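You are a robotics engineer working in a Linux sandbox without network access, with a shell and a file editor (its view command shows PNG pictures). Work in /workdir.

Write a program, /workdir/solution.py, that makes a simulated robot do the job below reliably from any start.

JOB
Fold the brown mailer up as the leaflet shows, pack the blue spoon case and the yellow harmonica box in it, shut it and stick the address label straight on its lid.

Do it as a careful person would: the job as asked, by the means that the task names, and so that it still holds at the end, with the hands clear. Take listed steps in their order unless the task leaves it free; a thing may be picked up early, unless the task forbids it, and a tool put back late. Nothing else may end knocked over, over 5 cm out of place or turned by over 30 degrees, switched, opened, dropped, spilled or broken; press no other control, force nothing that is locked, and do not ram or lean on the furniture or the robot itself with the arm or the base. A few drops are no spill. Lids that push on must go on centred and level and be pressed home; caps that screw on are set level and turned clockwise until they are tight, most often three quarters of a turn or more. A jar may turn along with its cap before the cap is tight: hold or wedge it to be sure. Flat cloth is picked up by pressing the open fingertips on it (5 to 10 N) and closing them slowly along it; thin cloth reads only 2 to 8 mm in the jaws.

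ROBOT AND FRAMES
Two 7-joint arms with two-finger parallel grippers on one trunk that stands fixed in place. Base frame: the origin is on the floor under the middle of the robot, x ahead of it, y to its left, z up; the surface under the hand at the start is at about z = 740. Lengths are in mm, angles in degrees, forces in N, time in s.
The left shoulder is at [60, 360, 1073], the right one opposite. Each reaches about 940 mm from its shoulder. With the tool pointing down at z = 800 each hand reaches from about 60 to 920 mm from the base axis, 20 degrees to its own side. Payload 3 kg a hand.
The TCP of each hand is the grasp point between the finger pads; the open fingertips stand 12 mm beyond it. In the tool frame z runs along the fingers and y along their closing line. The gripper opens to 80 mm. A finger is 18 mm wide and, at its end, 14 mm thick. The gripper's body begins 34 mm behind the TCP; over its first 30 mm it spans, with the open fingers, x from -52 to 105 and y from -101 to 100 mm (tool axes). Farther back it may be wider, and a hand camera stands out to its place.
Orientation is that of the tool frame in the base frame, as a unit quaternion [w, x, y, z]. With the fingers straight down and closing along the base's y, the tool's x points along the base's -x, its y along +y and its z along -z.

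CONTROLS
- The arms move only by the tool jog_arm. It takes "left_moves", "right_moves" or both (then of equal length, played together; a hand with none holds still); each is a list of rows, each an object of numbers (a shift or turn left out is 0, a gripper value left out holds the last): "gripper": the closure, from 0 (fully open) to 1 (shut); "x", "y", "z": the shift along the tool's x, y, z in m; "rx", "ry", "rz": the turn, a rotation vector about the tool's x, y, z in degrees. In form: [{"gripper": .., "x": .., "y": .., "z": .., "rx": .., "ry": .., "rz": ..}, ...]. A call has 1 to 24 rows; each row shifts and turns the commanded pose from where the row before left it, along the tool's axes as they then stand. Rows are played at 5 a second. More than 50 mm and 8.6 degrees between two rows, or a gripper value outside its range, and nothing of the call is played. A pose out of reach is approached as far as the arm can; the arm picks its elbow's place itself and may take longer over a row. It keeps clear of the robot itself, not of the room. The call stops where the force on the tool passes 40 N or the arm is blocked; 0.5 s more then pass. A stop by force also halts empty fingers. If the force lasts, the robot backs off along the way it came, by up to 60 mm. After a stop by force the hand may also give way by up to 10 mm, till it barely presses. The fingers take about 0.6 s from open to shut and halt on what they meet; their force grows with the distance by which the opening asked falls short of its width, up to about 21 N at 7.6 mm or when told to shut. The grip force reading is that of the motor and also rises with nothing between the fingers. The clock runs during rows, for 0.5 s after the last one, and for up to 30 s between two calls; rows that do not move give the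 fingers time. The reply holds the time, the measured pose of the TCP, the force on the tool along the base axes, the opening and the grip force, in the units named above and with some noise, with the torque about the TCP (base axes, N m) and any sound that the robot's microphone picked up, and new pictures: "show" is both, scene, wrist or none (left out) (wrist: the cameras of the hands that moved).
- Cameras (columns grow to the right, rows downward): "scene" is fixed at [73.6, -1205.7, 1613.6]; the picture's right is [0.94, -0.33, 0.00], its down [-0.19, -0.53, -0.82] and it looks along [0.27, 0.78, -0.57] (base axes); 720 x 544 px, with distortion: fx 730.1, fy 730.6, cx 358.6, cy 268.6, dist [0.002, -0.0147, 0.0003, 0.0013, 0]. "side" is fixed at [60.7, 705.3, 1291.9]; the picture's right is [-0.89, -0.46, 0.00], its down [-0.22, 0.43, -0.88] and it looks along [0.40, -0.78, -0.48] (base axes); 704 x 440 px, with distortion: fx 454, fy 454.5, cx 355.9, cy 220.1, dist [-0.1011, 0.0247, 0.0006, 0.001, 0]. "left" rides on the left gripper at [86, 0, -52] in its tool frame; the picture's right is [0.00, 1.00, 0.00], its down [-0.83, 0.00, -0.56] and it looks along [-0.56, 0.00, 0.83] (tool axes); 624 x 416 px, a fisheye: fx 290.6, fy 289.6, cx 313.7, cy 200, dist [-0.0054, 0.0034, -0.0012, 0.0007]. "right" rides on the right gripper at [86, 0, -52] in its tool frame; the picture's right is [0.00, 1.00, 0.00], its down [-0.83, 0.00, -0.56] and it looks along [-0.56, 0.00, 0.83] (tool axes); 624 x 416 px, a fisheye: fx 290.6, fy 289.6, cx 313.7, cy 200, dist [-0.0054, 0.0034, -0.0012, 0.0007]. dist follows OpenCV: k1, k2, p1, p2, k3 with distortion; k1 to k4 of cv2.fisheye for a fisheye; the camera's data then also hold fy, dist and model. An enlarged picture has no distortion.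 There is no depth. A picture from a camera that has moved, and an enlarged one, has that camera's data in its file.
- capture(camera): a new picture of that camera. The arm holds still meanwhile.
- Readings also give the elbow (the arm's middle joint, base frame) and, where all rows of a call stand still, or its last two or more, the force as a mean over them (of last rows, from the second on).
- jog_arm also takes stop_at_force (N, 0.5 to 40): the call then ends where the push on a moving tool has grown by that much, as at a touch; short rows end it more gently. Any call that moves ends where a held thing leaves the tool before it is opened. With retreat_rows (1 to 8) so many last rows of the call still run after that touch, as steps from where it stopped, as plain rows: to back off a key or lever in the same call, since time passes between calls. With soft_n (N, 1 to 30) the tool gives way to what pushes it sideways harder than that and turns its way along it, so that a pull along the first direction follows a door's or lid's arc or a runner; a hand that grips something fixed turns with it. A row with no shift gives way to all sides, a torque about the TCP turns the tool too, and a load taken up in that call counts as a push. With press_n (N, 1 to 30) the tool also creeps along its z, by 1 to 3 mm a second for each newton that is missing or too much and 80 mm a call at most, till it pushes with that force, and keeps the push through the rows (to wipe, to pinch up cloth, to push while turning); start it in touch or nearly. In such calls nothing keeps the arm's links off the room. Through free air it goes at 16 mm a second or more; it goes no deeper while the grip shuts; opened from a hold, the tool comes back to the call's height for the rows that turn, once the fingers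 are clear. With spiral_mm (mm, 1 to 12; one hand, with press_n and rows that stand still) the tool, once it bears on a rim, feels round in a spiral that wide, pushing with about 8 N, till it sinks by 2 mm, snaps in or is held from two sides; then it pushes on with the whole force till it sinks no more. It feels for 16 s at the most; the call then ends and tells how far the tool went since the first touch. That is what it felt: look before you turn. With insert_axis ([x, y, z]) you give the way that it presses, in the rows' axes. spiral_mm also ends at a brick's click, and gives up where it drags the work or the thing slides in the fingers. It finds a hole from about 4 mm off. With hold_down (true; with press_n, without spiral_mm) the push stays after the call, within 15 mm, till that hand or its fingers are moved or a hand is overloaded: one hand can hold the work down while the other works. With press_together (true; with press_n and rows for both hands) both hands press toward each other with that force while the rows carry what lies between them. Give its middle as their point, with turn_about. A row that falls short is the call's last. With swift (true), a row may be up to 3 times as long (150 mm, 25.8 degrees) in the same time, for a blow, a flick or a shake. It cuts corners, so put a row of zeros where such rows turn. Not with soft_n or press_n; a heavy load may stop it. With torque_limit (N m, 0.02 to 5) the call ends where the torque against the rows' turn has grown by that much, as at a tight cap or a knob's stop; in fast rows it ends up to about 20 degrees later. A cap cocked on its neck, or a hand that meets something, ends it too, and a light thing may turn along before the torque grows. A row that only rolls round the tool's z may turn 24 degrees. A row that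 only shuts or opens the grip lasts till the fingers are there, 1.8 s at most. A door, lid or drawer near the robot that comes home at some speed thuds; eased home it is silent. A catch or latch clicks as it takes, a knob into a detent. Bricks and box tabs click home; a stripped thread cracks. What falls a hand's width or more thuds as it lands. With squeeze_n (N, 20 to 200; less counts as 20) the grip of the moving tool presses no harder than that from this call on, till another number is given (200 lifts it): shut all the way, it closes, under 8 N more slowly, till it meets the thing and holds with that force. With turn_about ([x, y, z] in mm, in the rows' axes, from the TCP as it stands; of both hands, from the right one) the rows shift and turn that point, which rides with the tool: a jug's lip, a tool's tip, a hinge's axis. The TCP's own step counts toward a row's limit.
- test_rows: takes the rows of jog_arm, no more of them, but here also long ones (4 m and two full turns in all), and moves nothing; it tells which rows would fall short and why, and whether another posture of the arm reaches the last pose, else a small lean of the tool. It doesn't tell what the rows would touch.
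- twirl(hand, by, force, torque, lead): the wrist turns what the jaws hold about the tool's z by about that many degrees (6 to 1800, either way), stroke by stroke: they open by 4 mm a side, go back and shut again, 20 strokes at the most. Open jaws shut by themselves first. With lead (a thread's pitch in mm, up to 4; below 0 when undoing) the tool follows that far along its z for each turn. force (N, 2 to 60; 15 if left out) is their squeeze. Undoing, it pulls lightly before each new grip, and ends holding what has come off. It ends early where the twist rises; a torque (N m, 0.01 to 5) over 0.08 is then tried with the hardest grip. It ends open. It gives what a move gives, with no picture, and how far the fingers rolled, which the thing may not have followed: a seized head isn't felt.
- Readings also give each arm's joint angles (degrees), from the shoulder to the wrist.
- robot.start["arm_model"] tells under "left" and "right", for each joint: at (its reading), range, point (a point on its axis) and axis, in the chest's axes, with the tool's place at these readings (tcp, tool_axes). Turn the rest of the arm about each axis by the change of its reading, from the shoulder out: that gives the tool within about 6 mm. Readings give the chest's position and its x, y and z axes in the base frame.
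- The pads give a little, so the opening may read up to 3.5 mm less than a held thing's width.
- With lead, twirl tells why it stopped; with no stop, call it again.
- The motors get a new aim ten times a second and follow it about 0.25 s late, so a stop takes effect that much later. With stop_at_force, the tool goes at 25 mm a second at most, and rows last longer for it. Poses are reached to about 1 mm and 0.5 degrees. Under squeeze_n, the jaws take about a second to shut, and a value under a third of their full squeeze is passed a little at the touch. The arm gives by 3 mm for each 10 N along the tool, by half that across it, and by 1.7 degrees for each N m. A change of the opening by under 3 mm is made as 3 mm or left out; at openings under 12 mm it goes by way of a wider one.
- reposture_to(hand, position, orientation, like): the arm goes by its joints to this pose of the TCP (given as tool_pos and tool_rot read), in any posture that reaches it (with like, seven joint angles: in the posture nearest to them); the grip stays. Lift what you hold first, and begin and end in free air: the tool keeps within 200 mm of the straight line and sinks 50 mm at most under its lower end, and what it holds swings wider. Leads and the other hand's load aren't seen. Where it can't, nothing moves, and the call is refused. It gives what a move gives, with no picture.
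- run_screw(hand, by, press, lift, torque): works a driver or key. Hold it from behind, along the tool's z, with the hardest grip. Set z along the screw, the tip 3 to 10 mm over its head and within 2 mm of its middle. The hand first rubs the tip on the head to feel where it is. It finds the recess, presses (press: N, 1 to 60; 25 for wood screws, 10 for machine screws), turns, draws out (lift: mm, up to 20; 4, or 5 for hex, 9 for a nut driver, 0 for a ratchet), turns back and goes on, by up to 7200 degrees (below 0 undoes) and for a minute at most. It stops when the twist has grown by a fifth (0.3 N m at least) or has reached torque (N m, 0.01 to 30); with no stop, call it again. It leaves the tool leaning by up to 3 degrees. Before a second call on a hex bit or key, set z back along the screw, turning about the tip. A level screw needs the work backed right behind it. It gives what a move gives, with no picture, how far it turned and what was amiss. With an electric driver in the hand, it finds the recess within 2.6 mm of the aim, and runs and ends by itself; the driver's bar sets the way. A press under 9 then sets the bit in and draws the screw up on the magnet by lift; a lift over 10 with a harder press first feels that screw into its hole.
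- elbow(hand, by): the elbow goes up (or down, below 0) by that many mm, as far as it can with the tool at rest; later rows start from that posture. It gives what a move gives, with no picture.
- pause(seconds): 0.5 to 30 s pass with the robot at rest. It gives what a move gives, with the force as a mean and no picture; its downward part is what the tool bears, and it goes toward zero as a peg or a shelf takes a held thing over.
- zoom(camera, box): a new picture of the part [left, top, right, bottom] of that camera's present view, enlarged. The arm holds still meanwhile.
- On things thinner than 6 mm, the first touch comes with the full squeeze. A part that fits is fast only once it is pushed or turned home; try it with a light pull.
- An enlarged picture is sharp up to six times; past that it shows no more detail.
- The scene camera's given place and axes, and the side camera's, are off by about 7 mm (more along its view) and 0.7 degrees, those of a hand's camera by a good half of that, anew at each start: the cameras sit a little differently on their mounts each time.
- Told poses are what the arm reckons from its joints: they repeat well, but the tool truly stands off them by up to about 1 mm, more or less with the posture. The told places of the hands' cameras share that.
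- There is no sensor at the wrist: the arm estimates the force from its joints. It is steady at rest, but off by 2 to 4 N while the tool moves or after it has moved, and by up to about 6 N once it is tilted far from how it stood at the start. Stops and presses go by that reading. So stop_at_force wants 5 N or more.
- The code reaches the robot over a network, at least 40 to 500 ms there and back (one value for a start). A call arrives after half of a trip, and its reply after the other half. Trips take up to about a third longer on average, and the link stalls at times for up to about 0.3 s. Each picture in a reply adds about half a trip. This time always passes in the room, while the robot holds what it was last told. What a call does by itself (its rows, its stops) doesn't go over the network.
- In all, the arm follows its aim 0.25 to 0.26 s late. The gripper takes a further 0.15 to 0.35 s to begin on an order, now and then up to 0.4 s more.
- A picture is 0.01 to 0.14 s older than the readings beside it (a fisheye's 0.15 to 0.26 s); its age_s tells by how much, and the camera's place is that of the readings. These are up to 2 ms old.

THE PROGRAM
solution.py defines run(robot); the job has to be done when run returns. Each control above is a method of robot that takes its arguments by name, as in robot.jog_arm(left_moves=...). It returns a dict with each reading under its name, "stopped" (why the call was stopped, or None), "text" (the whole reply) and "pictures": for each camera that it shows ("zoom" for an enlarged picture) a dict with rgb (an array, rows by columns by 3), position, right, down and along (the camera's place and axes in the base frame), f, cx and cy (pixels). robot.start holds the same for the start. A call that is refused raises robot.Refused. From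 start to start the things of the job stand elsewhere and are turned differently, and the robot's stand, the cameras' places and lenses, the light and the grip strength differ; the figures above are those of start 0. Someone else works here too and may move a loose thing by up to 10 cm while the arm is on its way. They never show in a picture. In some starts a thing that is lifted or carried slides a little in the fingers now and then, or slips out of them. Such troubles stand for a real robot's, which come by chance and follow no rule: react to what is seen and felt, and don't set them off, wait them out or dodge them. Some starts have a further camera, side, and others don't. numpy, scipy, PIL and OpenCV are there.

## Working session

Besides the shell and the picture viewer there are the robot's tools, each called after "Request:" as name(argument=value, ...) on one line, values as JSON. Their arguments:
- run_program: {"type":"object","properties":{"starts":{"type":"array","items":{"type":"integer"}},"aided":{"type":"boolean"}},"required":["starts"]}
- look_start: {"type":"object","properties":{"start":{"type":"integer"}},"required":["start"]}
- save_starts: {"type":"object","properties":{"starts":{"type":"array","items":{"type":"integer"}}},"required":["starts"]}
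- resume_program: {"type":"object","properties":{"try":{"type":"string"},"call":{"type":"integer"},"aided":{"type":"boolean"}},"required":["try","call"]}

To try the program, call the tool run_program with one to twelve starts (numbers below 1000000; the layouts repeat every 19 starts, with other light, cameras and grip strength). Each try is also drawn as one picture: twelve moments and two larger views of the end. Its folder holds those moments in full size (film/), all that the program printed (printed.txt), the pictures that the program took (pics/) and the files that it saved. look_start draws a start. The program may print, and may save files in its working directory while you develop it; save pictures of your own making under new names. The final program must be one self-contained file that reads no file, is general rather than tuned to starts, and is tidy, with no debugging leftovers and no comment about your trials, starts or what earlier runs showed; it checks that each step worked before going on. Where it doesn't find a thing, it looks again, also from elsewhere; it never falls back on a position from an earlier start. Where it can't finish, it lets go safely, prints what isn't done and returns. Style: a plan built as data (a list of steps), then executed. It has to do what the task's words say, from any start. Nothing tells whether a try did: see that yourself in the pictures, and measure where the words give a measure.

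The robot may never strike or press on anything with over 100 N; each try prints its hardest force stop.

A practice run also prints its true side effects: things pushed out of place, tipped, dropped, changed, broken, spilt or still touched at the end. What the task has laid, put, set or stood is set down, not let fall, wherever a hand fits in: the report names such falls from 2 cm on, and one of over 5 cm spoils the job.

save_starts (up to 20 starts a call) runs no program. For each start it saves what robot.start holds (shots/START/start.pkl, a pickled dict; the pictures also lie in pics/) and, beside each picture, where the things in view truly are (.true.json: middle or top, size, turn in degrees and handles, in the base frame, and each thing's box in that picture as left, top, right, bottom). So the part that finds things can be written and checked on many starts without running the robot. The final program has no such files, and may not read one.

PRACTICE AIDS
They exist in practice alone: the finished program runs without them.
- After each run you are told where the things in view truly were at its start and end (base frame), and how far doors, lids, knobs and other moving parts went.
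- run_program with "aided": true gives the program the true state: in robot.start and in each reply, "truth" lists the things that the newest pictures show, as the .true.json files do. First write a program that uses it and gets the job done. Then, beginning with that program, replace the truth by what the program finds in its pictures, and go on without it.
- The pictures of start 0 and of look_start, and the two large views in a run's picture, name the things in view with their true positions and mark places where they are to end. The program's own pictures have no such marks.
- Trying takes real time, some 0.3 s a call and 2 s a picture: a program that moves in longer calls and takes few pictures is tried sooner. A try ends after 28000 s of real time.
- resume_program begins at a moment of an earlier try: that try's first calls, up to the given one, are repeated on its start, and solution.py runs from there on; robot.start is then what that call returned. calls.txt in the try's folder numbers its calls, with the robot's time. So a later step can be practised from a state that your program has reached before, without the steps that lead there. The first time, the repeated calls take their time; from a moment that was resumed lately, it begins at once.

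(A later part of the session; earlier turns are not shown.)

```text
truly, at the start (base frame, mm): brown mailer middle [393.0, -62.0, 741.0], turned -81.0 degrees; blue spoon case middle [615.0, 371.0, 756.0], turned 49.0 degrees; brown mailer inside top [397.0, -61.0, 743.0], turned -81.0 degrees; yellow harmonica box middle [552.0, 432.0, 757.0], turned 42.0 degrees; address label middle [463.0, -417.0, 815.0], turned -91.0 degrees; brown mailer right lid wing middle [596.0, -143.0, 741.0], turned to 0.0 degrees (shut 90.0, open 0.0); brown mailer right back ear middle [505.0, -174.0, 741.0], turned to 0.0 degrees (shut 90.0, open 0.0); sold tray middle [584.0, 402.0, 745.0], turned 46.0 degrees; label feeder middle [499.0, -418.0, 777.0], turned -91.0 degrees; brown mailer left lid wing middle [559.0, 81.0, 741.0], turned to 0.0 degrees (shut 90.0, open 0.0); brown mailer right inner wall middle [425.0, -257.0, 741.0], turned to 0.0 degrees (shut 90.0, open 0.0); brown mailer right wall top middle [420.0, -226.0, 741.0], turned to 0.0 degrees (shut 90.0, open 0.0); brown mailer left back ear middle [463.0, 80.0, 741.0], turned to 0.0 degrees (shut 90.0, open 0.0); brown mailer right outer wall middle [415.0, -193.0, 741.0], turned to 0.0 degrees (shut 90.0, open 0.0); brown mailer lid middle [576.0, -31.0, 741.0], turned to 0.0 degrees (shut 90.0, open 0.0); brown mailer tuck flap middle [663.0, -17.0, 741.0], turned to -0.0 degrees (shut 90.0, open 0.0)
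truly, at the end (base frame, mm): brown mailer middle [463.0, 1.0, 741.0], turned -89.0 degrees; blue spoon case middle [504.0, 4.0, 754.0], turned 91.0 degrees; brown mailer inside top [467.0, 1.0, 743.0], turned -89.0 degrees; yellow harmonica box middle [443.0, 0.0, 755.0], turned 91.0 degrees; address label middle [460.0, -17.0, 800.0], turned -89.0 degrees; brown mailer right wall top middle [464.0, -99.0, 801.0], turned to 87.8 degrees (shut 90.0, open 0.0); brown mailer left wall top middle [461.0, 101.0, 801.0], turned to 87.6 degrees (shut 90.0, open 0.0); brown mailer right lid wing middle [464.0, -91.0, 776.0], turned to 91.0 degrees (shut 90.0, open 0.0); brown mailer left lid wing middle [462.0, 91.0, 776.0], turned to 94.3 degrees (shut 90.0, open 0.0); brown mailer right outer wall middle [464.0, -102.0, 771.0], turned to 89.5 degrees (shut 90.0, open 0.0); brown mailer left outer wall middle [461.0, 105.0, 771.0], turned to 89.5 degrees (shut 90.0, open 0.0); brown mailer right inner wall middle [464.0, -95.0, 772.0], turned to 91.5 degrees (shut 90.0, open 0.0); brown mailer left inner wall middle [461.0, 97.0, 772.0], turned to 91.7 degrees (shut 90.0, open 0.0); brown mailer left back ear middle [496.0, 102.0, 769.0], turned to 89.6 degrees (shut 90.0, open 0.0); brown mailer right front ear middle [429.0, -100.0, 770.0], turned to 89.6 degrees (shut 90.0, open 0.0); brown mailer left front ear middle [426.0, 101.0, 770.0], turned to 89.6 degrees (shut 90.0, open 0.0)
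truly, parts that move: brown mailer right lid wing turns from 90 (shut) to 0 (open) degrees: 0 at the start, -1.4 to 158.7 on the way, 91 at the end; brown mailer right back ear turns from 90 (shut) to 0 (open) degrees: 0 at the start, 0 to 154.8 on the way, 89.6 at the end; brown mailer left lid wing turns from 90 (shut) to 0 (open) degrees: 0 at the start, -1.5 to 164.3 on the way, 94.3 at the end; brown mailer right inner wall turns from 90 (shut) to 0 (open) degrees: 0 at the start, 0 to 106.7 on the way, 91.5 at the end; brown mailer right wall top turns from 90 (shut) to 0 (open) degrees: 0 at the start, 0 to 99.6 on the way, 87.8 at the end; brown mailer left back ear turns from 90 (shut) to 0 (open) degrees: 0 at the start, 0 to 153.8 on the way, 89.6 at the end; brown mailer right outer wall turns from 90 (shut) to 0 (open) degrees: 0 at the start, 0 to 90.4 on the way, 89.5 at the end; brown mailer lid turns from 90 (shut) to 0 (open) degrees: 0 at the start, -110.7 to 91.5 on the way, 91.5 at the end
lay the blank square: stopped in row 5 (left hand): the force on the tool passed its limit at 40 N (the readings are from after the stop); the commanded pose is now the measured one
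lay the blank square: stopped in row 5 (left hand): the force on the tool passed its limit at 40 N (the readings are from after the stop); the commanded pose is now the measured one
The mailer is folded, packed, shut and labelled.

start 102: the program ran to its end; ended at 537 s after 307 calls; force stops 4, the hardest at 48 N; side effects: none; picture: runs/106_start102/film.png
truly, at the start (base frame, mm): brown mailer middle [401.0, -54.0, 741.0], turned -136.0 degrees; blue spoon case middle [413.0, 251.0, 756.0], turned 121.0 degrees; brown mailer inside top [404.0, -56.0, 743.0], turned -136.0 degrees; yellow harmonica box middle [335.0, 210.0, 757.0], turned 114.0 degrees; address label middle [450.0, -449.0, 815.0], turned -122.0 degrees; brown mailer tuck flap middle [591.0, -250.0, 741.0], turned to -0.0 degrees (shut 90.0, open 0.0); label feeder middle [480.0, -468.0, 777.0], turned -122.0 degrees; brown mailer right lid wing middle [449.0, -267.0, 741.0], turned to 0.0 degrees (shut 90.0, open 0.0); brown mailer lid middle [530.0, -187.0, 741.0], turned to 0.0 degrees (shut 90.0, open 0.0); brown mailer left lid wing middle [613.0, -109.0, 741.0], turned to 0.0 degrees (shut 90.0, open 0.0); brown mailer back wall middle [466.0, -121.0, 741.0], turned to -0.0 degrees (shut 90.0, open 0.0); brown mailer left inner wall middle [543.0, 84.0, 741.0], turned to 0.0 degrees (shut 90.0, open 0.0); brown mailer right back ear middle [373.0, -209.0, 741.0], turned to 0.0 degrees (shut 90.0, open 0.0); brown mailer left wall top middle [520.0, 62.0, 741.0], turned to 0.0 degrees (shut 90.0, open 0.0); brown mailer left outer wall middle [496.0, 39.0, 741.0], turned to 0.0 degrees (shut 90.0, open 0.0); brown mailer left front ear middle [429.0, 102.0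, 741.0], turned to -0.0 degrees (shut 90.0, open 0.0)
truly, at the end (base frame, mm): brown mailer middle [601.0, -111.0, 741.0], turned -73.0 degrees; blue spoon case middle [413.0, 251.0, 756.0], turned 121.0 degrees; brown mailer inside top [605.0, -110.0, 743.0], turned -73.0 degrees; yellow harmonica box middle [335.0, 210.0, 757.0], turned 114.0 degrees; address label middle [450.0, -449.0, 815.0], turned -122.0 degrees; brown mailer left lid wing middle [581.0, 1.0, 842.0], turned to -1.2 degrees (shut 90.0, open 0.0); brown mailer tuck flap middle [545.0, -129.0, 882.0], turned to 36.5 degrees (shut 90.0, open 0.0); brown mailer right lid wing middle [649.0, -215.0, 844.0], turned to -9.1 degrees (shut 90.0, open 0.0); brown mailer lid middle [615.0, -107.0, 841.0], turned to 48.7 degrees (shut 90.0, open 0.0); brown mailer left inner wall middle [550.0, 53.0, 807.0], turned to 1.1 degrees (shut 90.0, open 0.0); brown mailer left wall top middle [557.0, 31.0, 784.0], turned to 1.0 degrees (shut 90.0, open 0.0); brown mailer right wall top middle [630.0, -207.0, 800.0], turned to 93.7 degrees (shut 90.0, open 0.0); brown mailer left front ear middle [538.0, -26.0, 769.0], turned to 89.6 degrees (shut 90.0, open 0.0); brown mailer left back ear middle [605.0, -5.0, 769.0], turned to 88.6 degrees (shut 90.0, open 0.0); brown mailer left outer wall middle [564.0, 8.0, 762.0], turned to 42.8 degrees (shut 90.0, open 0.0); brown mailer right front ear middle [597.0, -217.0, 769.0], turned to 89.6 degrees (shut 90.0, open 0.0)
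truly, parts that move: brown mailer tuck flap turns from 90 (shut) to 0 (open) degrees: -0 at the start, -0 to 71.1 on the way, 36.5 at the end; brown mailer right lid wing turns from 90 (shut) to 0 (open) degrees: 0 at the start, -24.4 to 0.6 on the way, -9.1 at the end; brown mailer lid turns from 90 (shut) to 0 (open) degrees: 0 at the start, -1.2 to 84.8 on the way, 48.7 at the end; brown mailer left lid wing turns from 90 (shut) to 0 (open) degrees: 0 at the start, -1.6 to 0.2 on the way, -1.2 at the end; brown mailer back wall turns from 90 (shut) to 0 (open) degrees: -0 at the start, -0.1 to 107.5 on the way, 89.8 at the end; brown mailer left inner wall turns from 90 (shut) to 0 (open) degrees: 0 at the start, -0.1 to 6.3 on the way, 1.1 at the end; brown mailer right back ear turns from 90 (shut) to 0 (open) degrees: 0 at the start, 0 to 153.3 on the way, 89.6 at the end; brown mailer left wall top turns from 90 (shut) to 0 (open) degrees: 0 at the start, -0.1 to 7.3 on the way, 1 at the end
lay the blank square: stopped in row 5 (right hand): the force on the tool passed its limit at 40 N (the readings are from after the stop); the commanded pose is now the measured one
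turn in the left ears: stopped in row 7 (left hand): the force on the tool passed its limit at 40 N (the readings are from after the stop); the commanded pose is now the measured one
fold the left side: stopped in row 6 (left hand): the force on the tool passed its limit at 48 N (the readings are from after the stop); the commanded pose is now the measured one
fold the left side: stopped in row 2 (right hand): the force on the tool passed its limit at 44 N (the readings are from after the stop); the commanded pose is now the measured one
fold the left side: the mailer is not to be seen as it should lie
fold the left side: the mailer is not to be seen as it should lie
Not done: fold the left side; lay the lid back; fold the right wing; fold the left wing; pack the spoon case; push it to the back; pack the harmonica box; crease the tuck flap; shut the lid; lay the label on the lid; press it on

start 103: the program ran to its end; ended at 809 s after 445 calls; force stops 0; side effects: none; picture: runs/106_start103/film.png
truly, at the start (base frame, mm): brown mailer middle [449.0, -86.0, 741.0], turned -109.0 degrees; blue spoon case middle [463.0, 241.0, 756.0], turned 94.0 degrees; brown mailer inside top [453.0, -87.0, 743.0], turned -109.0 degrees; yellow harmonica box middle [375.0, 239.0, 757.0], turned 87.0 degrees; address label middle [442.0, -494.0, 815.0], turned -74.0 degrees; brown mailer right inner wall middle [384.0, -273.0, 741.0], turned to 0.0 degrees (shut 90.0, open 0.0); brown mailer right wall top middle [394.0, -242.0, 741.0], turned to 0.0 degrees (shut 90.0, open 0.0); brown mailer right back ear middle [494.0, -237.0, 741.0], turned to 0.0 degrees (shut 90.0, open 0.0); brown mailer right outer wall middle [405.0, -211.0, 741.0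], turned to 0.0 degrees (shut 90.0, open 0.0); label feeder middle [476.0, -484.0, 777.0], turned -74.0 degrees; brown mailer right lid wing middle [588.0, -255.0, 741.0], turned to 0.0 degrees (shut 90.0, open 0.0); brown mailer right front ear middle [320.0, -177.0, 741.0], turned to -0.0 degrees (shut 90.0, open 0.0); brown mailer left inner wall middle [514.0, 101.0, 741.0], turned to 0.0 degrees (shut 90.0, open 0.0); brown mailer left wall top middle [503.0, 71.0, 741.0], turned to 0.0 degrees (shut 90.0, open 0.0); brown mailer back wall middle [537.0, -117.0, 741.0], turned to -0.0 degrees (shut 90.0, open 0.0); brown mailer left back ear middle [578.0, 5.0, 741.0], turned to 0.0 degrees (shut 90.0, open 0.0)
truly, at the end (base frame, mm): brown mailer middle [458.0, -36.0, 741.0], turned -90.0 degrees; blue spoon case middle [499.0, -34.0, 754.0], turned 90.0 degrees; brown mailer inside top [462.0, -36.0, 743.0], turned -90.0 degrees; yellow harmonica box middle [439.0, -36.0, 755.0], turned 91.0 degrees; address label middle [457.0, -55.0, 800.0], turned -90.0 degrees; brown mailer left wall top middle [458.0, 64.0, 801.0], turned to 86.8 degrees (shut 90.0, open 0.0); brown mailer right wall top middle [459.0, -136.0, 801.0], turned to 89.1 degrees (shut 90.0, open 0.0); brown mailer left lid wing middle [458.0, 54.0, 776.0], turned to 96.4 degrees (shut 90.0, open 0.0); brown mailer right lid wing middle [459.0, -126.0, 776.0], turned to 95.7 degrees (shut 90.0, open 0.0); brown mailer left outer wall middle [458.0, 68.0, 771.0], turned to 89.5 degrees (shut 90.0, open 0.0); brown mailer right outer wall middle [459.0, -139.0, 771.0], turned to 89.5 degrees (shut 90.0, open 0.0); brown mailer left inner wall middle [458.0, 61.0, 772.0], turned to 92.5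 degrees (shut 90.0, open 0.0); brown mailer right inner wall middle [459.0, -132.0, 772.0], turned to 90.2 degrees (shut 90.0, open 0.0); brown mailer left back ear middle [493.0, 64.0, 769.0], turned to 89.6 degrees (shut 90.0, open 0.0); brown mailer right back ear middle [494.0, -136.0, 769.0], turned to 89.6 degrees (shut 90.0, open 0.0); brown mailer left front ear middle [423.0, 64.0, 770.0], turned to 89.6 degrees (shut 90.0, open 0.0)
truly, parts that move: brown mailer right inner wall turns from 90 (shut) to 0 (open) degrees: 0 at the start, 0 to 100.2 on the way, 90.2 at the end; brown mailer right wall top turns from 90 (shut) to 0 (open) degrees: 0 at the start, 0 to 98.6 on the way, 89.1 at the end; brown mailer right back ear turns from 90 (shut) to 0 (open) degrees: 0 at the start, 0 to 154.8 on the way, 89.6 at the end; brown mailer right outer wall turns from 90 (shut) to 0 (open) degrees: 0 at the start, 0 to 90.4 on the way, 89.5 at the end; brown mailer right lid wing turns from 90 (shut) to 0 (open) degrees: 0 at the start, -1.3 to 167.5 on the way, 95.7 at the end; brown mailer right front ear turns from 90 (shut) to 0 (open) degrees: -0 at the start, -26.8 to 155.5 on the way, 89.6 at the end; brown mailer left inner wall turns from 90 (shut) to 0 (open) degrees: 0 at the start, 0 to 108.9 on the way, 92.5 at the end; brown mailer left wall top turns from 90 (shut) to 0 (open) degrees: 0 at the start, 0 to 99.5 on the way, 86.8 at the end
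The mailer is folded, packed, shut and labelled.

start 104: the program ran to its end; ended at 899 s after 458 calls; force stops 0; side effects: none; picture: runs/106_start104/film.png
truly, at the start (base frame, mm): brown mailer middle [426.0, -93.0, 741.0], turned -113.0 degrees; blue spoon case middle [438.0, 250.0, 756.0], turned 121.0 degrees; brown mailer inside top [430.0, -95.0, 743.0], turned -113.0 degrees; yellow harmonica box middle [360.0, 209.0, 757.0], turned 114.0 degrees; address label middle [398.0, -474.0, 815.0], turned -59.0 degrees; brown mailer right back ear middle [461.0, -247.0, 741.0], turned to 0.0 degrees (shut 90.0, open 0.0); brown mailer right lid wing middle [554.0, -271.0, 741.0], turned to 0.0 degrees (shut 90.0, open 0.0); brown mailer right outer wall middle [374.0, -216.0, 741.0], turned to 0.0 degrees (shut 90.0, open 0.0); brown mailer right wall top middle [361.0, -246.0, 741.0], turned to 0.0 degrees (shut 90.0, open 0.0); brown mailer back wall middle [512.0, -130.0, 741.0], turned to -0.0 degrees (shut 90.0, open 0.0); brown mailer right inner wall middle [349.0, -276.0, 741.0], turned to 0.0 degrees (shut 90.0, open 0.0); brown mailer lid middle [597.0, -165.0, 741.0], turned to 0.0 degrees (shut 90.0, open 0.0); label feeder middle [429.0, -456.0, 777.0], turned -59.0 degrees; brown mailer left inner wall middle [503.0, 89.0, 741.0], turned to 0.0 degrees (shut 90.0, open 0.0); brown mailer right front ear middle [291.0, -175.0, 741.0], turned to -0.0 degrees (shut 90.0, open 0.0); sold tray middle [399.0, 230.0, 745.0], turned 118.0 degrees
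truly, at the end (base frame, mm): brown mailer middle [473.0, -50.0, 741.0], turned -89.0 degrees; blue spoon case middle [513.0, -49.0, 754.0], turned 92.0 degrees; brown mailer inside top [477.0, -50.0, 743.0], turned -89.0 degrees; yellow harmonica box middle [457.0, -51.0, 755.0], turned 92.0 degrees; address label middle [471.0, -71.0, 800.0], turned -88.0 degrees; brown mailer right wall top middle [475.0, -151.0, 801.0], turned to 89.1 degrees (shut 90.0, open 0.0); brown mailer left wall top middle [471.0, 50.0, 801.0], turned to 87.8 degrees (shut 90.0, open 0.0); brown mailer left lid wing middle [472.0, 41.0, 776.0], turned to 91.9 degrees (shut 90.0, open 0.0); brown mailer right lid wing middle [475.0, -141.0, 776.0], turned to 93.2 degrees (shut 90.0, open 0.0); brown mailer right outer wall middle [475.0, -154.0, 771.0], turned to 89.5 degrees (shut 90.0, open 0.0); brown mailer left outer wall middle [471.0, 53.0, 771.0], turned to 89.5 degrees (shut 90.0, open 0.0); brown mailer left inner wall middle [471.0, 46.0, 772.0], turned to 91.5 degrees (shut 90.0, open 0.0); brown mailer right inner wall middle [475.0, -147.0, 772.0], turned to 90.2 degrees (shut 90.0, open 0.0); brown mailer left back ear middle [506.0, 50.0, 769.0], turned to 89.6 degrees (shut 90.0, open 0.0); brown mailer right back ear middle [510.0, -150.0, 769.0], turned to 89.6 degrees (shut 90.0, open 0.0); brown mailer right front ear middle [439.0, -151.0, 770.0], turned to 89.6 degrees (shut 90.0, open 0.0)
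truly, parts that move: brown mailer right back ear turns from 90 (shut) to 0 (open) degrees: 0 at the start, 0 to 153.9 on the way, 89.6 at the end; brown mailer right lid wing turns from 90 (shut) to 0 (open) degrees: 0 at the start, -1.5 to 162.2 on the way, 93.2 at the end; brown mailer right outer wall turns from 90 (shut) to 0 (open) degrees: 0 at the start, 0 to 90.4 on the way, 89.5 at the end; brown mailer right wall top turns from 90 (shut) to 0 (open) degrees: 0 at the start, 0 to 99.1 on the way, 89.1 at the end; brown mailer back wall turns from 90 (shut) to 0 (open) degrees: -0 at the start, -0 to 107.3 on the way, 90.6 at the end; brown mailer right inner wall turns from 90 (shut) to 0 (open) degrees: 0 at the start, 0 to 104.6 on the way, 90.2 at the end; brown mailer lid turns from 90 (shut) to 0 (open) degrees: 0 at the start, -110.2 to 91.5 on the way, 91.5 at the end; brown mailer left inner wall turns from 90 (shut) to 0 (open) degrees: 0 at the start, 0 to 109.3 on the way, 91.5 at the end
The mailer is folded, packed, shut and labelled.
```

```bash
cd /workdir; ls runs | tail -20; ls runs/106_start102; cat runs/106_start102/printed.txt; wc -l solution.py; cmp solution.py dev/final_106.py && echo same
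```

```text
105_start82
105_start83
105_start84
105_start85
105_start86
105_start88
105_start89
105_start92
106_start100
106_start101
106_start102
106_start103
106_start104
106_start93
106_start94
106_start95
106_start96
106_start97
106_start98
106_start99
calls.txt
film
film.png
pics
printed.txt
solution.py
lay the blank square: stopped in row 5 (right hand): the force on the tool passed its limit at 40 N (the readings are from after the stop); the commanded pose is now the measured one
turn in the left ears: stopped in row 7 (left hand): the force on the tool passed its limit at 40 N (the readings are from after the stop); the commanded pose is now the measured one
fold the left side: stopped in row 6 (left hand): the force on the tool passed its limit at 48 N (the readings are from after the stop); the commanded pose is now the measured one
fold the left side: stopped in row 2 (right hand): the force on the tool passed its limit at 44 N (the readings are from after the stop); the commanded pose is now the measured one
fold the left side: the mailer is not to be seen as it should lie
fold the left side: the mailer is not to be seen as it should lie
Not done: fold the left side; lay the lid back; fold the right wing; fold the left wing; pack the spoon case; push it to the back; pack the harmonica box; crease the tuck flap; shut the lid; lay the label on the lid; press it on
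1488 solution.py
same
```

View /workdir/runs/106_start102/film.png

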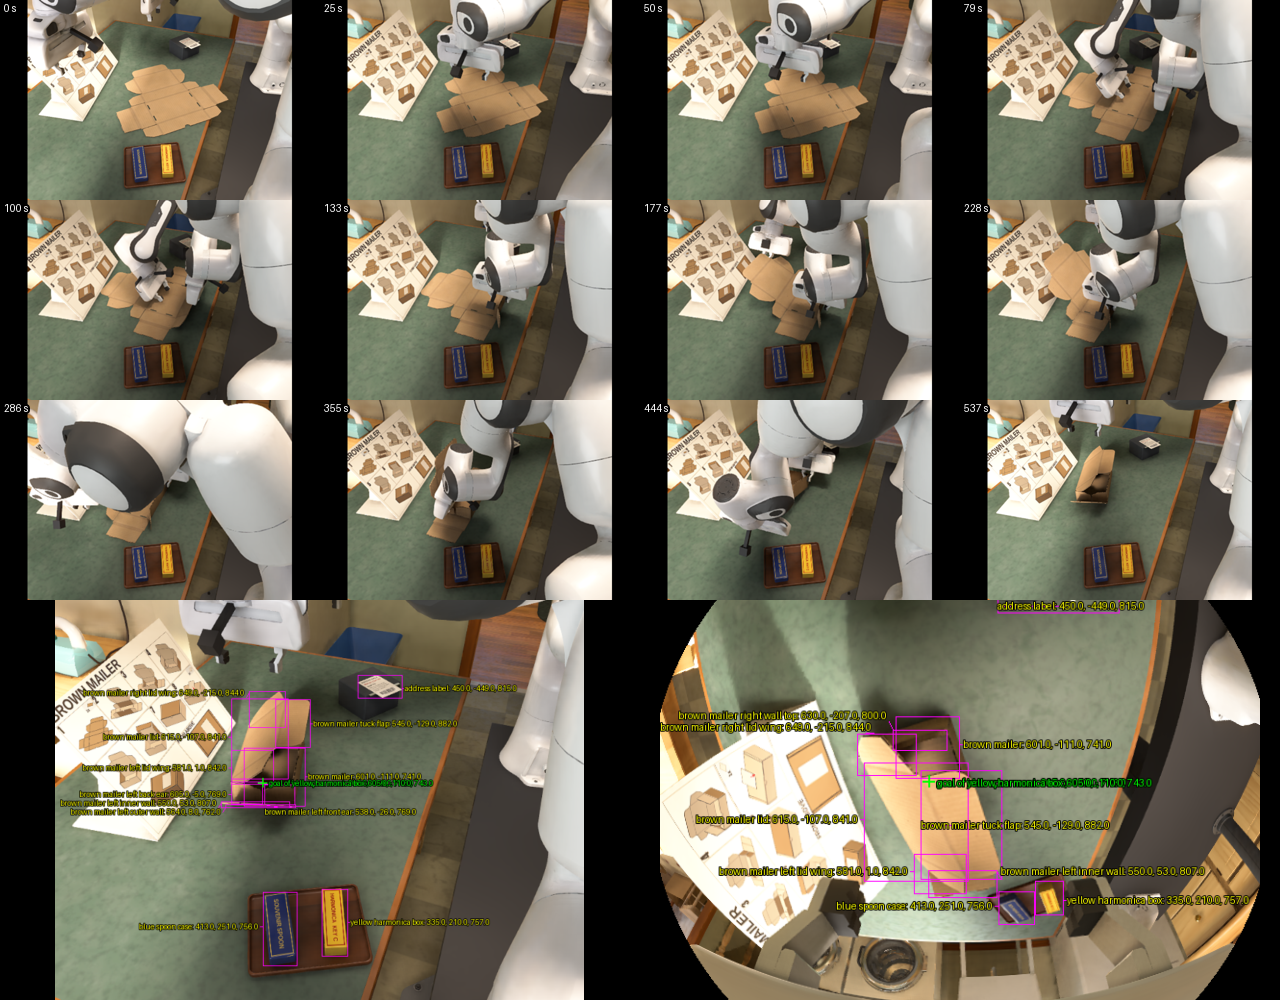

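View /workdir/runs/106_start104/film.png

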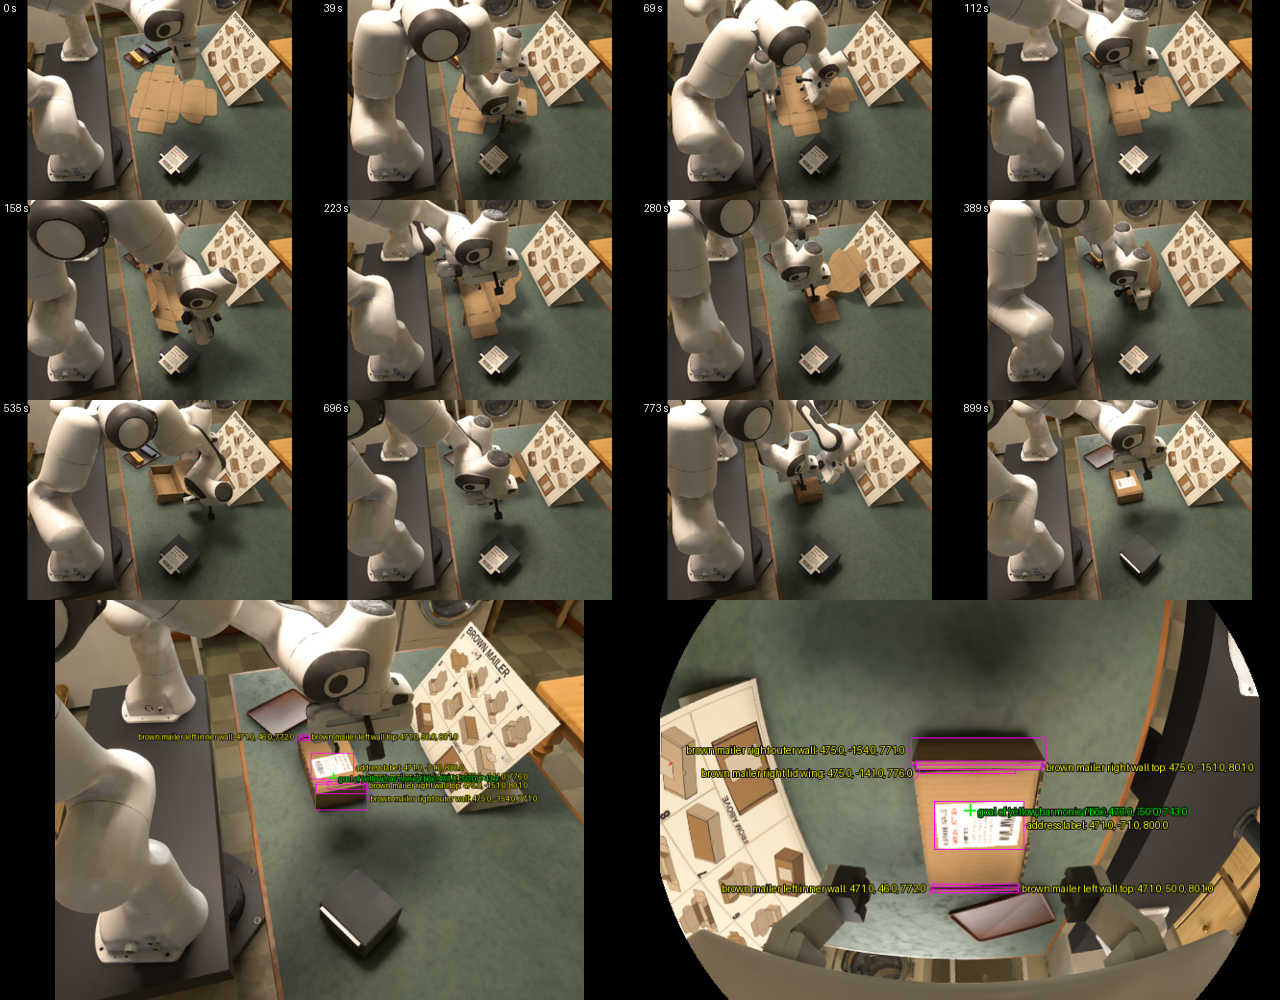

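```bash
cd /workdir; cat v2/e_fold.py
```

```text
# ---------------------------------------------------------------- folding

# The patches of bare table that the mailer and the hands need at each stage.
FLAT_ROOM = [(-238, 238, -70, 70), (-170, 170, -130, 250), (-100, 100, 0, 310), (-30, 30, -150, 0)]
BACK_ROOM = [(-238, 238, -70, 70), (-170, 170, 0, 250), (-100, 100, 0, 310), (60, 240, 200, 340)]
SIDE_ROOM = [(-238, 238, -70, 70), (-200, 200, 0, 175)]
BOX_ROOM = [(-200, 200, -80, 200), (-120, 120, 0, 240)]


def drag(job, way):
    """Slide the blank along the frames, caged by a fingertip in each notch between back ear and lid wing.
    The fingertips feel for the table, and then keep just clear of it."""
    def notch(frame, side, out, z):
        return frame.tool(side, (133 + out, 133.5 + 0.6 * out, z), 0, width=0)

    job.travel({side: notch(job.box, side, 10, 15) for side in NAME}, 120)
    job.press({side: notch(job.box, side, 10, 0) for side in NAME}, 4)
    level = {side: job.pose(side).p[2] - TABLE - TIP + 1.7 for side in NAME}
    z = dict(level)
    job.move({side: [notch(job.box, side, 10, z[side])] for side in NAME})
    for frames in ([job.box], way[:3], way[3:6], way[6:]):
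        for side in NAME:
            z[side] += 0.7 * (level[side] + TABLE + TIP - job.pose(side).p[2])
        job.move({side: [notch(frame, side, 0, z[side]) for frame in frames] for side in NAME}, step=10)
        job.box = frames[-1]
    job.move({side: [notch(job.box, side, 4, z[side]), notch(job.box, side, 4, 20)] for side in NAME}, step=10)


def lay_square(job):
    site = job.site(FLAT_ROOM, 425, -40)
    for _ in range(4):
        job.look()
        if job.box.near(site, 12, 3):
            return
        drag(job, job.route(site))
    job.look()
    require(job.box.near(site, 30, 8), "the blank does not follow the fingertips")


def edge_push(box, v, z, lean=0):
    return box.tool(LEFT, (0, v, z), -90, (0, -lean), 0, (-9, 0, TIP))


def prise_front(job):
    """From touching the table, skim up to the flat front wall and lift its edge till the crease gives.
    The blank slides a little; gives the v at which the crease ends up."""
    def push(v, z):
        return edge_push(job.box, v, z)

    def tips():
        return job.box.local(job.pose(LEFT).p) + (0, 9, -TIP)

    table = z = tips()[2]
    job.go(LEFT, push(-131, z), step=0.7)
    while tips()[2] < table + 0.25 and z < table + 2:
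        z += 0.3
        job.go(LEFT, push(-131, z))
    idle = job.force(LEFT)
    for v in span(-128.5, -111, 2.5):
        job.go(LEFT, push(v, z), step=0.8)
        if (job.force(LEFT) - idle) @ job.box.R[:, 1] < -8.5:
            break
    #@ job.log('load', 0)
    crease = min(tips()[1] + 59, -59)
    job.go(LEFT, *(push(*arc((crease, z), crease - v, a, -1)) for a in (1.5, 3, 6, 10, 15, 20, 25, 30, 35, 40, 44)))
    #@ job.log('lift')
    _, v, height = tips()
    crease = np.clip(v + math.sqrt(max(59 ** 2 - (height - z) ** 2, 0)), -64, -48)
    job.go(LEFT, *(push(*arc((crease, z), radius, a, -1)) for radius, a in ((58, 38), (60, 32), (62, 26), (66, 20))),
           push(crease - 68, 18))
    return crease


def raise_front(job):
    """The right hand holds the floor down; the left one lifts the wall's edge by friction and folds it over."""
    box, crease = job.box, -64
    if job.bends["front"] > 75:
        return

    def hold(up):
        return box.tool(RIGHT, (0, 30, BOARD + up), -90, (0, 42), 60, (-9, 0, TIP))

    def fold(a):
        return edge_push(box, *arc((crease - 4, BOARD), 44, a, -1), np.interp(a, [70, 130], [20, 30]))

    job.travel({RIGHT: hold(20), LEFT: edge_push(box, -131, 20)}, 120)
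    job.move({RIGHT: [hold(4)], LEFT: [edge_push(box, -131, 4)]}, step=10)
    job.move({RIGHT: [hold(-4.5)], LEFT: [edge_push(box, -131, -3)]}, step=0.9)
    if job.bends["front"] < 9:
        crease = prise_front(job)
    job.go(LEFT, edge_push(box, crease - 68, 20, 20), step=4)
    job.go(LEFT, edge_push(box, crease - 68, 9, 20), edge_push(box, crease - 56, 9, 20), *map(fold, (12, 18, 24)), step=4)
    job.go(LEFT, *map(fold, span(30, 164, 6)))
    job.wait(3)
    #@ job.log('over')
    job.go(LEFT, *map(fold, span(156, 70, 8)))
    job.go(RIGHT, hold(8), step=3)
    job.move({LEFT: [box.tool(LEFT, (60, -100, 120), -90, (5, -15))], RIGHT: [box.tool(RIGHT, (70, 40, 100), -90, (5, 25))]})
    job.bends.update({"front": 88, "left front ear": -30, "right front ear": -30})
    job.look(loose={"front": 8, "left front ear": 15, "right front ear": 15})
    require(job.shows({"front": 88}, {"front": 45}), "the front wall does not stand")


def take_front(job, side):
    """Pinch the front wall; if the lid's weight has tipped the floor up, bring that down."""
    def grip(width, up=0, tilt=job.bends["base"]):
        return job.box.tipped((0, 64, BOARD / 2), u=tilt).tool(side, (76, -64, 47 + up), 0, (10, 0), width, TCP)

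    if job.holds[side] == "front":
        return
    job.travel({side: grip(40, 40)}, 120)
    job.go(side, grip(40), step=15)
    job.grip(side, 0)
    job.wait(0.5)
    job.holds[side] = "front"
    #@ job.log('pinch', 0)
    require(1.5 < job.pose(side).width < 6, "the front wall is not in the jaws")
    if job.bends["base"]:
        job.go(side, *(grip(0, 0, a) for a in span(job.bends["base"], 0, 4)))
        job.bends["base"] = 0


def release(job, side):
    """Let go of the mailer, and stand by at the side."""
    what, job.holds[side] = job.holds[side], None
    if what == "tuck":
        job.go(side, *(tuck_grip(job.box, side, a, 92) for a in span(LID_HELD, LID_AT_REST, 4)))
        job.bends.update({"lid": LID_AT_REST - 90, "tuck": 64})
    if what == "rim":
        job.go(side, job.shifted(side, 8 * UP), step=3)
    elif what:
        job.grip(side, 40)
    if what:
        job.go(side, job.shifted(side, -45 * job.aim[side].R[:, 2]))
        standby = job.box.tool(side, (200, 120 if what == "tuck" else -30, 170 if what == "tuck" else 130), 0, (10, 0))
        job.go(side, *job.swing(side, job.aim[side], standby))


def carry(job, side, goal, loose=None):
    """Slide the mailer by its front wall, and keep hold of it."""
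    take_front(job, side)
    if not job.box.near(goal, 10, 2):
        held, box = job.aim[side], job.box
        way = [place.at(0, 0, 1.5) for place in job.route(goal)] + [goal]
        job.go(side, *(box.carry(held, place) for place in way), step=20)
        job.box = goal
    job.raise_elbow(side)
    held = job.box
    job.look(loose=loose)
    require(1.5 < job.pose(side).width < 6, "the front wall has slipped out of the jaws")
    require(abs(wrap(job.box.yaw - held.yaw)) < 4, "the mailer has caught on something")


def crease_back(job):
    """The right hand holds the back wall on the table while the left one swings the floor up by its front wall."""
    if job.bends["back"] > 21:
        return
    carry(job, LEFT, job.site(BACK_ROOM, 425, -40), HANGING_LID)
    box, held = job.box, job.aim[LEFT]
    hold = box.tool(RIGHT, (66, 92, BOARD), 90, (0, 18), 34, (9, 0, TIP))

    def lifted(a):
        return box.carry(held, box.tipped((0, 64, BOARD / 2), u=-a).tipped((0, -64, BOARD / 2), u=a / 6))

    job.travel({RIGHT: hold._replace(p=hold.p + 20 * UP)}, 140)
    job.press({RIGHT: hold}, 12)
    #@ job.log('held')
    job.go(LEFT, *map(lifted, span(0, 66, 4)))
    job.wait(3)
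    #@ job.log('lifted')
    job.go(LEFT, *map(lifted, span(66, 40, 4)))
    job.go(RIGHT, job.shifted(RIGHT, 8 * UP), step=3)
    job.go(RIGHT, job.shifted(RIGHT, box.R @ (60, 0, 40)), job.shifted(RIGHT, box.R @ (200, 0, 100)))
    job.go(LEFT, *map(lifted, span(40, 0, 4)))
    job.bends.update({"front": 89, "back": 29})
    job.look(loose=HANGING_LID)
    require(job.bends["back"] > 21, "the back wall has not bent")


def raise_back(job):
    """The left hand holds the floor down; the right one sweeps the lid far over, and the back wall with it."""
    if job.bends["back"] > 48:
        return
    site = job.site(BACK_ROOM, 425, -40)
    if job.holds[LEFT] != "front" or not job.box.near(site, 30, 8):
        carry(job, LEFT, site, HANGING_LID)
    box, rest = job.box, max(job.bends["back"] + 0.75 * job.bends["lid"], 27)       # the angle of the flap's edge
    hold = box.tool(LEFT, (78, -12, BOARD), -90, (0, -22), 70, (9, 0, TIP))

    def behind(a, out=0):
        """The flap's edge rides on the slanted finger, which draws back a little so as not to wedge."""
        v, z = arc((64, BOARD / 2), 203, a)
        drawn = np.interp(a, [50, 80], [0, 1])
        return box.tool(RIGHT, (79 + 3 * drawn + out, v + 18 * sin(a), z - 27 + 8 * drawn), 0, (38, 0), 0)

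    job.travel({RIGHT: behind(rest - 7, 60)}, 170)
    job.go(RIGHT, behind(rest - 7), behind(rest + 2), step=8)
    #@ job.log('under')
    release(job, LEFT)
    job.travel({LEFT: hold._replace(p=hold.p + box.R @ (0, 10, 25))}, 140)
    job.press({LEFT: hold}, 15)
    #@ job.log('held')
    job.go(RIGHT, *map(behind, span(rest + 2, 110, 3)))
    job.wait(8)
    #@ job.log('over')
    job.go(RIGHT, *map(behind, span(110, 50, 5)), behind(50, 90))
    job.go(LEFT, job.shifted(LEFT, 8 * UP), job.shifted(LEFT, box.R @ (0, 10, 25)), step=5)
    job.look(loose={**HANGING_LID, "back": (30, 45, 60)})
    require(job.bends["back"] > 45, "the back wall does not stand")


HANGING_LID = {"back": 8, "lid": 3}
UPRIGHT_LID = {"lid": 3}
SEESAW = {"back": (0, 15, 28, 45, 60, 15, 30), "base": (0, 0, 0, 0, 0, -15, -30), "lid": 3}

# Fingertip paths round the ears: u, v, z, the camera's azimuth, and the lean along u and v.
BACK_EAR = [(176, 122, 75, -10, 15, 8), (163, 120, 46, -10, 20, 8), (151, 116, 22, -10, 25, 8),
            (149, 83, 26, -10, 25, 8), (147, 66, 31, -20, 22, 5), (139, 52, 35, -30, 18, 3),
            (126, 41, 37, -40, 15, 0), (110, 35, 37, -48, 12, 0), (94, 35, 37, -58, 8, 0),
            (79, 41, 36, -70, 5, 0), (68, 54, 34, -80, 5, 0), (68, 58, 33, -80, 5, 0)]
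FRONT_EAR = [(*point, 0, 10, 0) for point in [
    (137, -116, 80), (137, -116, 35), (148, -76, 35), (146, -53, 35), (136, -37, 35), (120, -26, 35),
    (106, -22, 35), (96, -20, 35), (84, -21, 35), (71, -27, 35), (68, -31, 35)]]


def fold_ears(job, side):
    """Bend both ears of one side far inward, so that they spring back to square."""
    release(job, side)
    carry(job, -side, job.site(SIDE_ROOM + [(side * 190, side * 298, 55, 130)], 520, 0), HANGING_LID)
    ears = [NAME[side] + " back ear", NAME[side] + " front ear"]
    for way in (BACK_EAR, FRONT_EAR):
        poses = [job.box.tool(side, (u, v, z), camera, lean, 0) for u, v, z, camera, *lean in way]
        job.travel({side: poses[0]}, 110)
        job.go(side, *poses[1:-4], step=12)
        job.go(side, *poses[-4:], step=8)
        job.wait(3)
        #@ job.log('ear')
        job.go(side, *poses[:-7:-1], poses[-6]._replace(p=poses[-6].p + job.box.R @ (side * 20, 0, 60)))
    job.bends.update(dict.fromkeys(ears, 92))
    job.look(loose=HANGING_LID)
    for ear in ears:
        require(job.shows({ear: 92}, {ear: -20}), f"the {ear} is not turned in")


def take_ear(job, side):
    """Pinch a back ear and set the back wall upright by it."""
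    def grip(width, wall=job.bends["back"], up=0):
        return job.box.tipped((0, 64, BOARD / 2), u=wall - 90).tool(side, (100, 28, 43 + up), -90, (0, -8), width, TCP)

    job.travel({side: grip(36)._replace(p=job.box.world((side * 100, 30, 110)))}, 110)
    job.go(side, grip(36, up=25), grip(36), step=12)
    job.grip(side, 0)
    job.holds[side] = "ear"
    job.go(side, *(grip(0, a) for a in span(job.bends["back"], 97, 4)))
    #@ job.log('righted')
    require(1.5 < job.pose(side).width < 6, "the back ear is not in the jaws")
    job.bends.update({"back": 92})


def roll_up(job, side, rolled):
    """The other hand rolls the mailer, to lift this side off the table. If it slips in the jaws, the mailer
    rolls less or its back wall sags; then it is set down again."""
    held, back = job.aim[-side], job.bends["back"]
    job.go(-side, *(job.box.carry(held, rolled(a)) for a in (12, 24)), step=12)
    #@ if f'{job.k}:slip' in job.faults: job.faults.remove(f'{job.k}:slip'); job.go(-side, job.box.carry(held, rolled(12)))
    views = job.photograph(side)
    guesses = [(23, 0), (15, 0), (5, 0)] + [(23, sag) for sag in (10, 22, 35) if not job.locked]
    fits = [fit(views, MAILER, rolled(roll), {**job.bends, "back": back - sag}, {} if job.locked else {"back": 8})
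            for roll, sag in guesses]
    found, (roll, _) = max(zip(fits, guesses), key=lambda pair: job.merit(pair[0], fits))
    #@ job.fitted(found); print('      rolls %.0f' % back, *['%d/%.0f:%.2f' % (g[0], f.bends['back'], job.merit(f, fits)) for f, g in zip(fits, guesses)])
    if roll < 23 or found.bends["back"] < back - 7:
        job.go(-side, *(job.box.carry(held, rolled(a)) for a in span(24, 23 - roll, 6)), step=12)
        raise Trouble("the mailer has slipped in the jaws")


def fold_side(job, side):
    """The other hand rolls the mailer so that this one gets under the side; it raises the wall, folds
    the inner wall down between its fingers, and presses the tabs into their slots."""
    box, held = job.box, job.aim[-side]

    def rolled(roll):
        return box.tipped((-side * 103, 0, 0), v=-side * roll)

    def finger(u, z, camera, lean, width=0):
        return box.tool(side, (u, -29, z), camera, (lean, 0), width, (0, width / 2, TIP))

    def jaws(*way):
        return [finger(u, z, -90, lean, width) for u, z, lean, width in way]

    if sprung_side(job, side):
        job.travel({side: finger(195, 150, -90, 25, 76)}, 150)
        job.go(side, finger(195, 100, -90, 25, 76), step=12)
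        job.go(side, *jaws((140, 90, 35, 76), (105, 84, 45, 76), (53, 80, 40, 66), (58, 62, 30, 54)), step=4)
        #@ job.log('again')
        job.go(side, *jaws((60, 52, 26, 50), (58, 38, 20, 50)), step=3)
    else:
        roll_up(job, side, rolled)
        job.travel({side: finger(255, 110, 0, 25)}, 170)
        job.go(side, finger(250, 90, 0, 25), step=12)
        #@ job.log('rolled')
        job.go(side, finger(212, 90, 0, 25), finger(205, 108, 0, 25), step=8)
        job.move({side: [finger(u, z, 0, 25) for u, z in ((197, 115), (186, 111), (177, 96), (162, 86))],
                  -side: [box.carry(held, rolled(a)) for a in (18, 12, 6, 0)]}, step=4)
        job.go(side, finger(147, 98, -30, 25), finger(120, 108, -60, 30),
               *jaws((87, 104, 35, 0), (83, 100, 36, 25), (80, 96, 36, 60)), step=5)
        job.go(side, *jaws((73, 85, 35, 60), (62, 65, 32, 58)), step=4)
        #@ job.log('astride')
        job.go(side, *jaws((60, 52, 26, 55), (58, 38, 20, 53)), step=3)
    job.go(side, *jaws((60, 25, 12, 48), (70, 19, 4, 36)), step=3)
    #@ job.log('240')
    job.go(side, *jaws((80, 17, 0, 26)), step=2)
    #@ job.log('250')
    job.go(side, *jaws((87, 19.5, 0, 18)), step=1.5)
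    job.go(side, *jaws((97.5, 24, 2, 4)), step=1.5)
    press_tabs(job, side)


def press_tabs(job, side):
    """With the double wall in the jaws, push its tabs into their slots: by the pads first, then by the palm.
    Pads that slip are shut harder."""
    def astride(z, width):
        return job.box.tool(side, (100, -29, z), -90, width=width)

    for attempt, width in enumerate((4, 0, 0, 4, 0, 0)):
        if attempt:
            job.go(side, astride(22 + attempt, 16))
            job.grip(side, width)
        if job.pose(side).width > 11:
            job.wait(2)
        #@ job.log('shut')
        require(7 < job.pose(side).width < 24, f"the {NAME[side]} wall is not in the jaws")
        z, most = 15 + attempt if attempt else 12, 32 + attempt / 2
        while not job.clicks and z > 1 and job.force(side)[2] < (most - 3 if job.pose(side).width < 11.5 else 18):
            job.go(side, astride(z, width), step=1)
            #@ job.log(f'z{z:.0f}', 0)
            z -= np.clip((most - job.force(side)[2]) / 3.3, 1, 4)
        if not job.clicks:
            job.wait(3)
        job.go(side, astride(19, 16))
        job.go(side, astride(9.5, 16), step=1.5)
        #@ job.log('seated')
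        if job.clicks:
            break
    require(job.clicks, f"the tabs of the {NAME[side]} side do not click home")
    job.clicks = 0
    job.locked.add(side)
    job.bends.update({NAME[side] + part: 90 for part in (" wall", " top", " inner")}, back=90, front=90, lid=0)
    job.go(side, astride(20, 26))
    job.go(side, astride(90, 26))


def any_side(side):
    """The ways in which a side may stand: flat, sprung back from some stage of its folding, or shut."""
    parts = {" wall": (5, 45, 50, 52, 90), " top": (0, 10, 40, 56, 80), " inner": (0, 5, 10, 45, 100)}
    return {NAME[side] + part: angles for part, angles in parts.items()}


def sprung_side(job, side):
    """The loose creases of a side that has been raised before and has sprung half back; none if it lies flat."""
    return dict.fromkeys(any_side(side), 12) if job.bends[NAME[side] + " wall"] > 28 else {}


def fold_first_side(job):
    if RIGHT not in job.locked:
        carry(job, RIGHT, job.site(SIDE_ROOM, 520, 0), HANGING_LID)
        take_ear(job, LEFT)
        release(job, RIGHT)
        job.look(loose={"back": 3, **sprung_side(job, RIGHT)})
        fold_side(job, RIGHT)
    check_side(job, RIGHT)


def fold_second_side(job):
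    if LEFT not in job.locked:
        take_front(job, RIGHT)
        release(job, LEFT)
        job.look(loose={**UPRIGHT_LID, **sprung_side(job, LEFT)})
        fold_side(job, LEFT)
    check_side(job, LEFT)


def check_side(job, side):
    job.look(loose=UPRIGHT_LID)
    wall = NAME[side] + " wall"
    require(job.shows({wall: 90}, {wall: 50}), f"the {wall} has sprung open")
```

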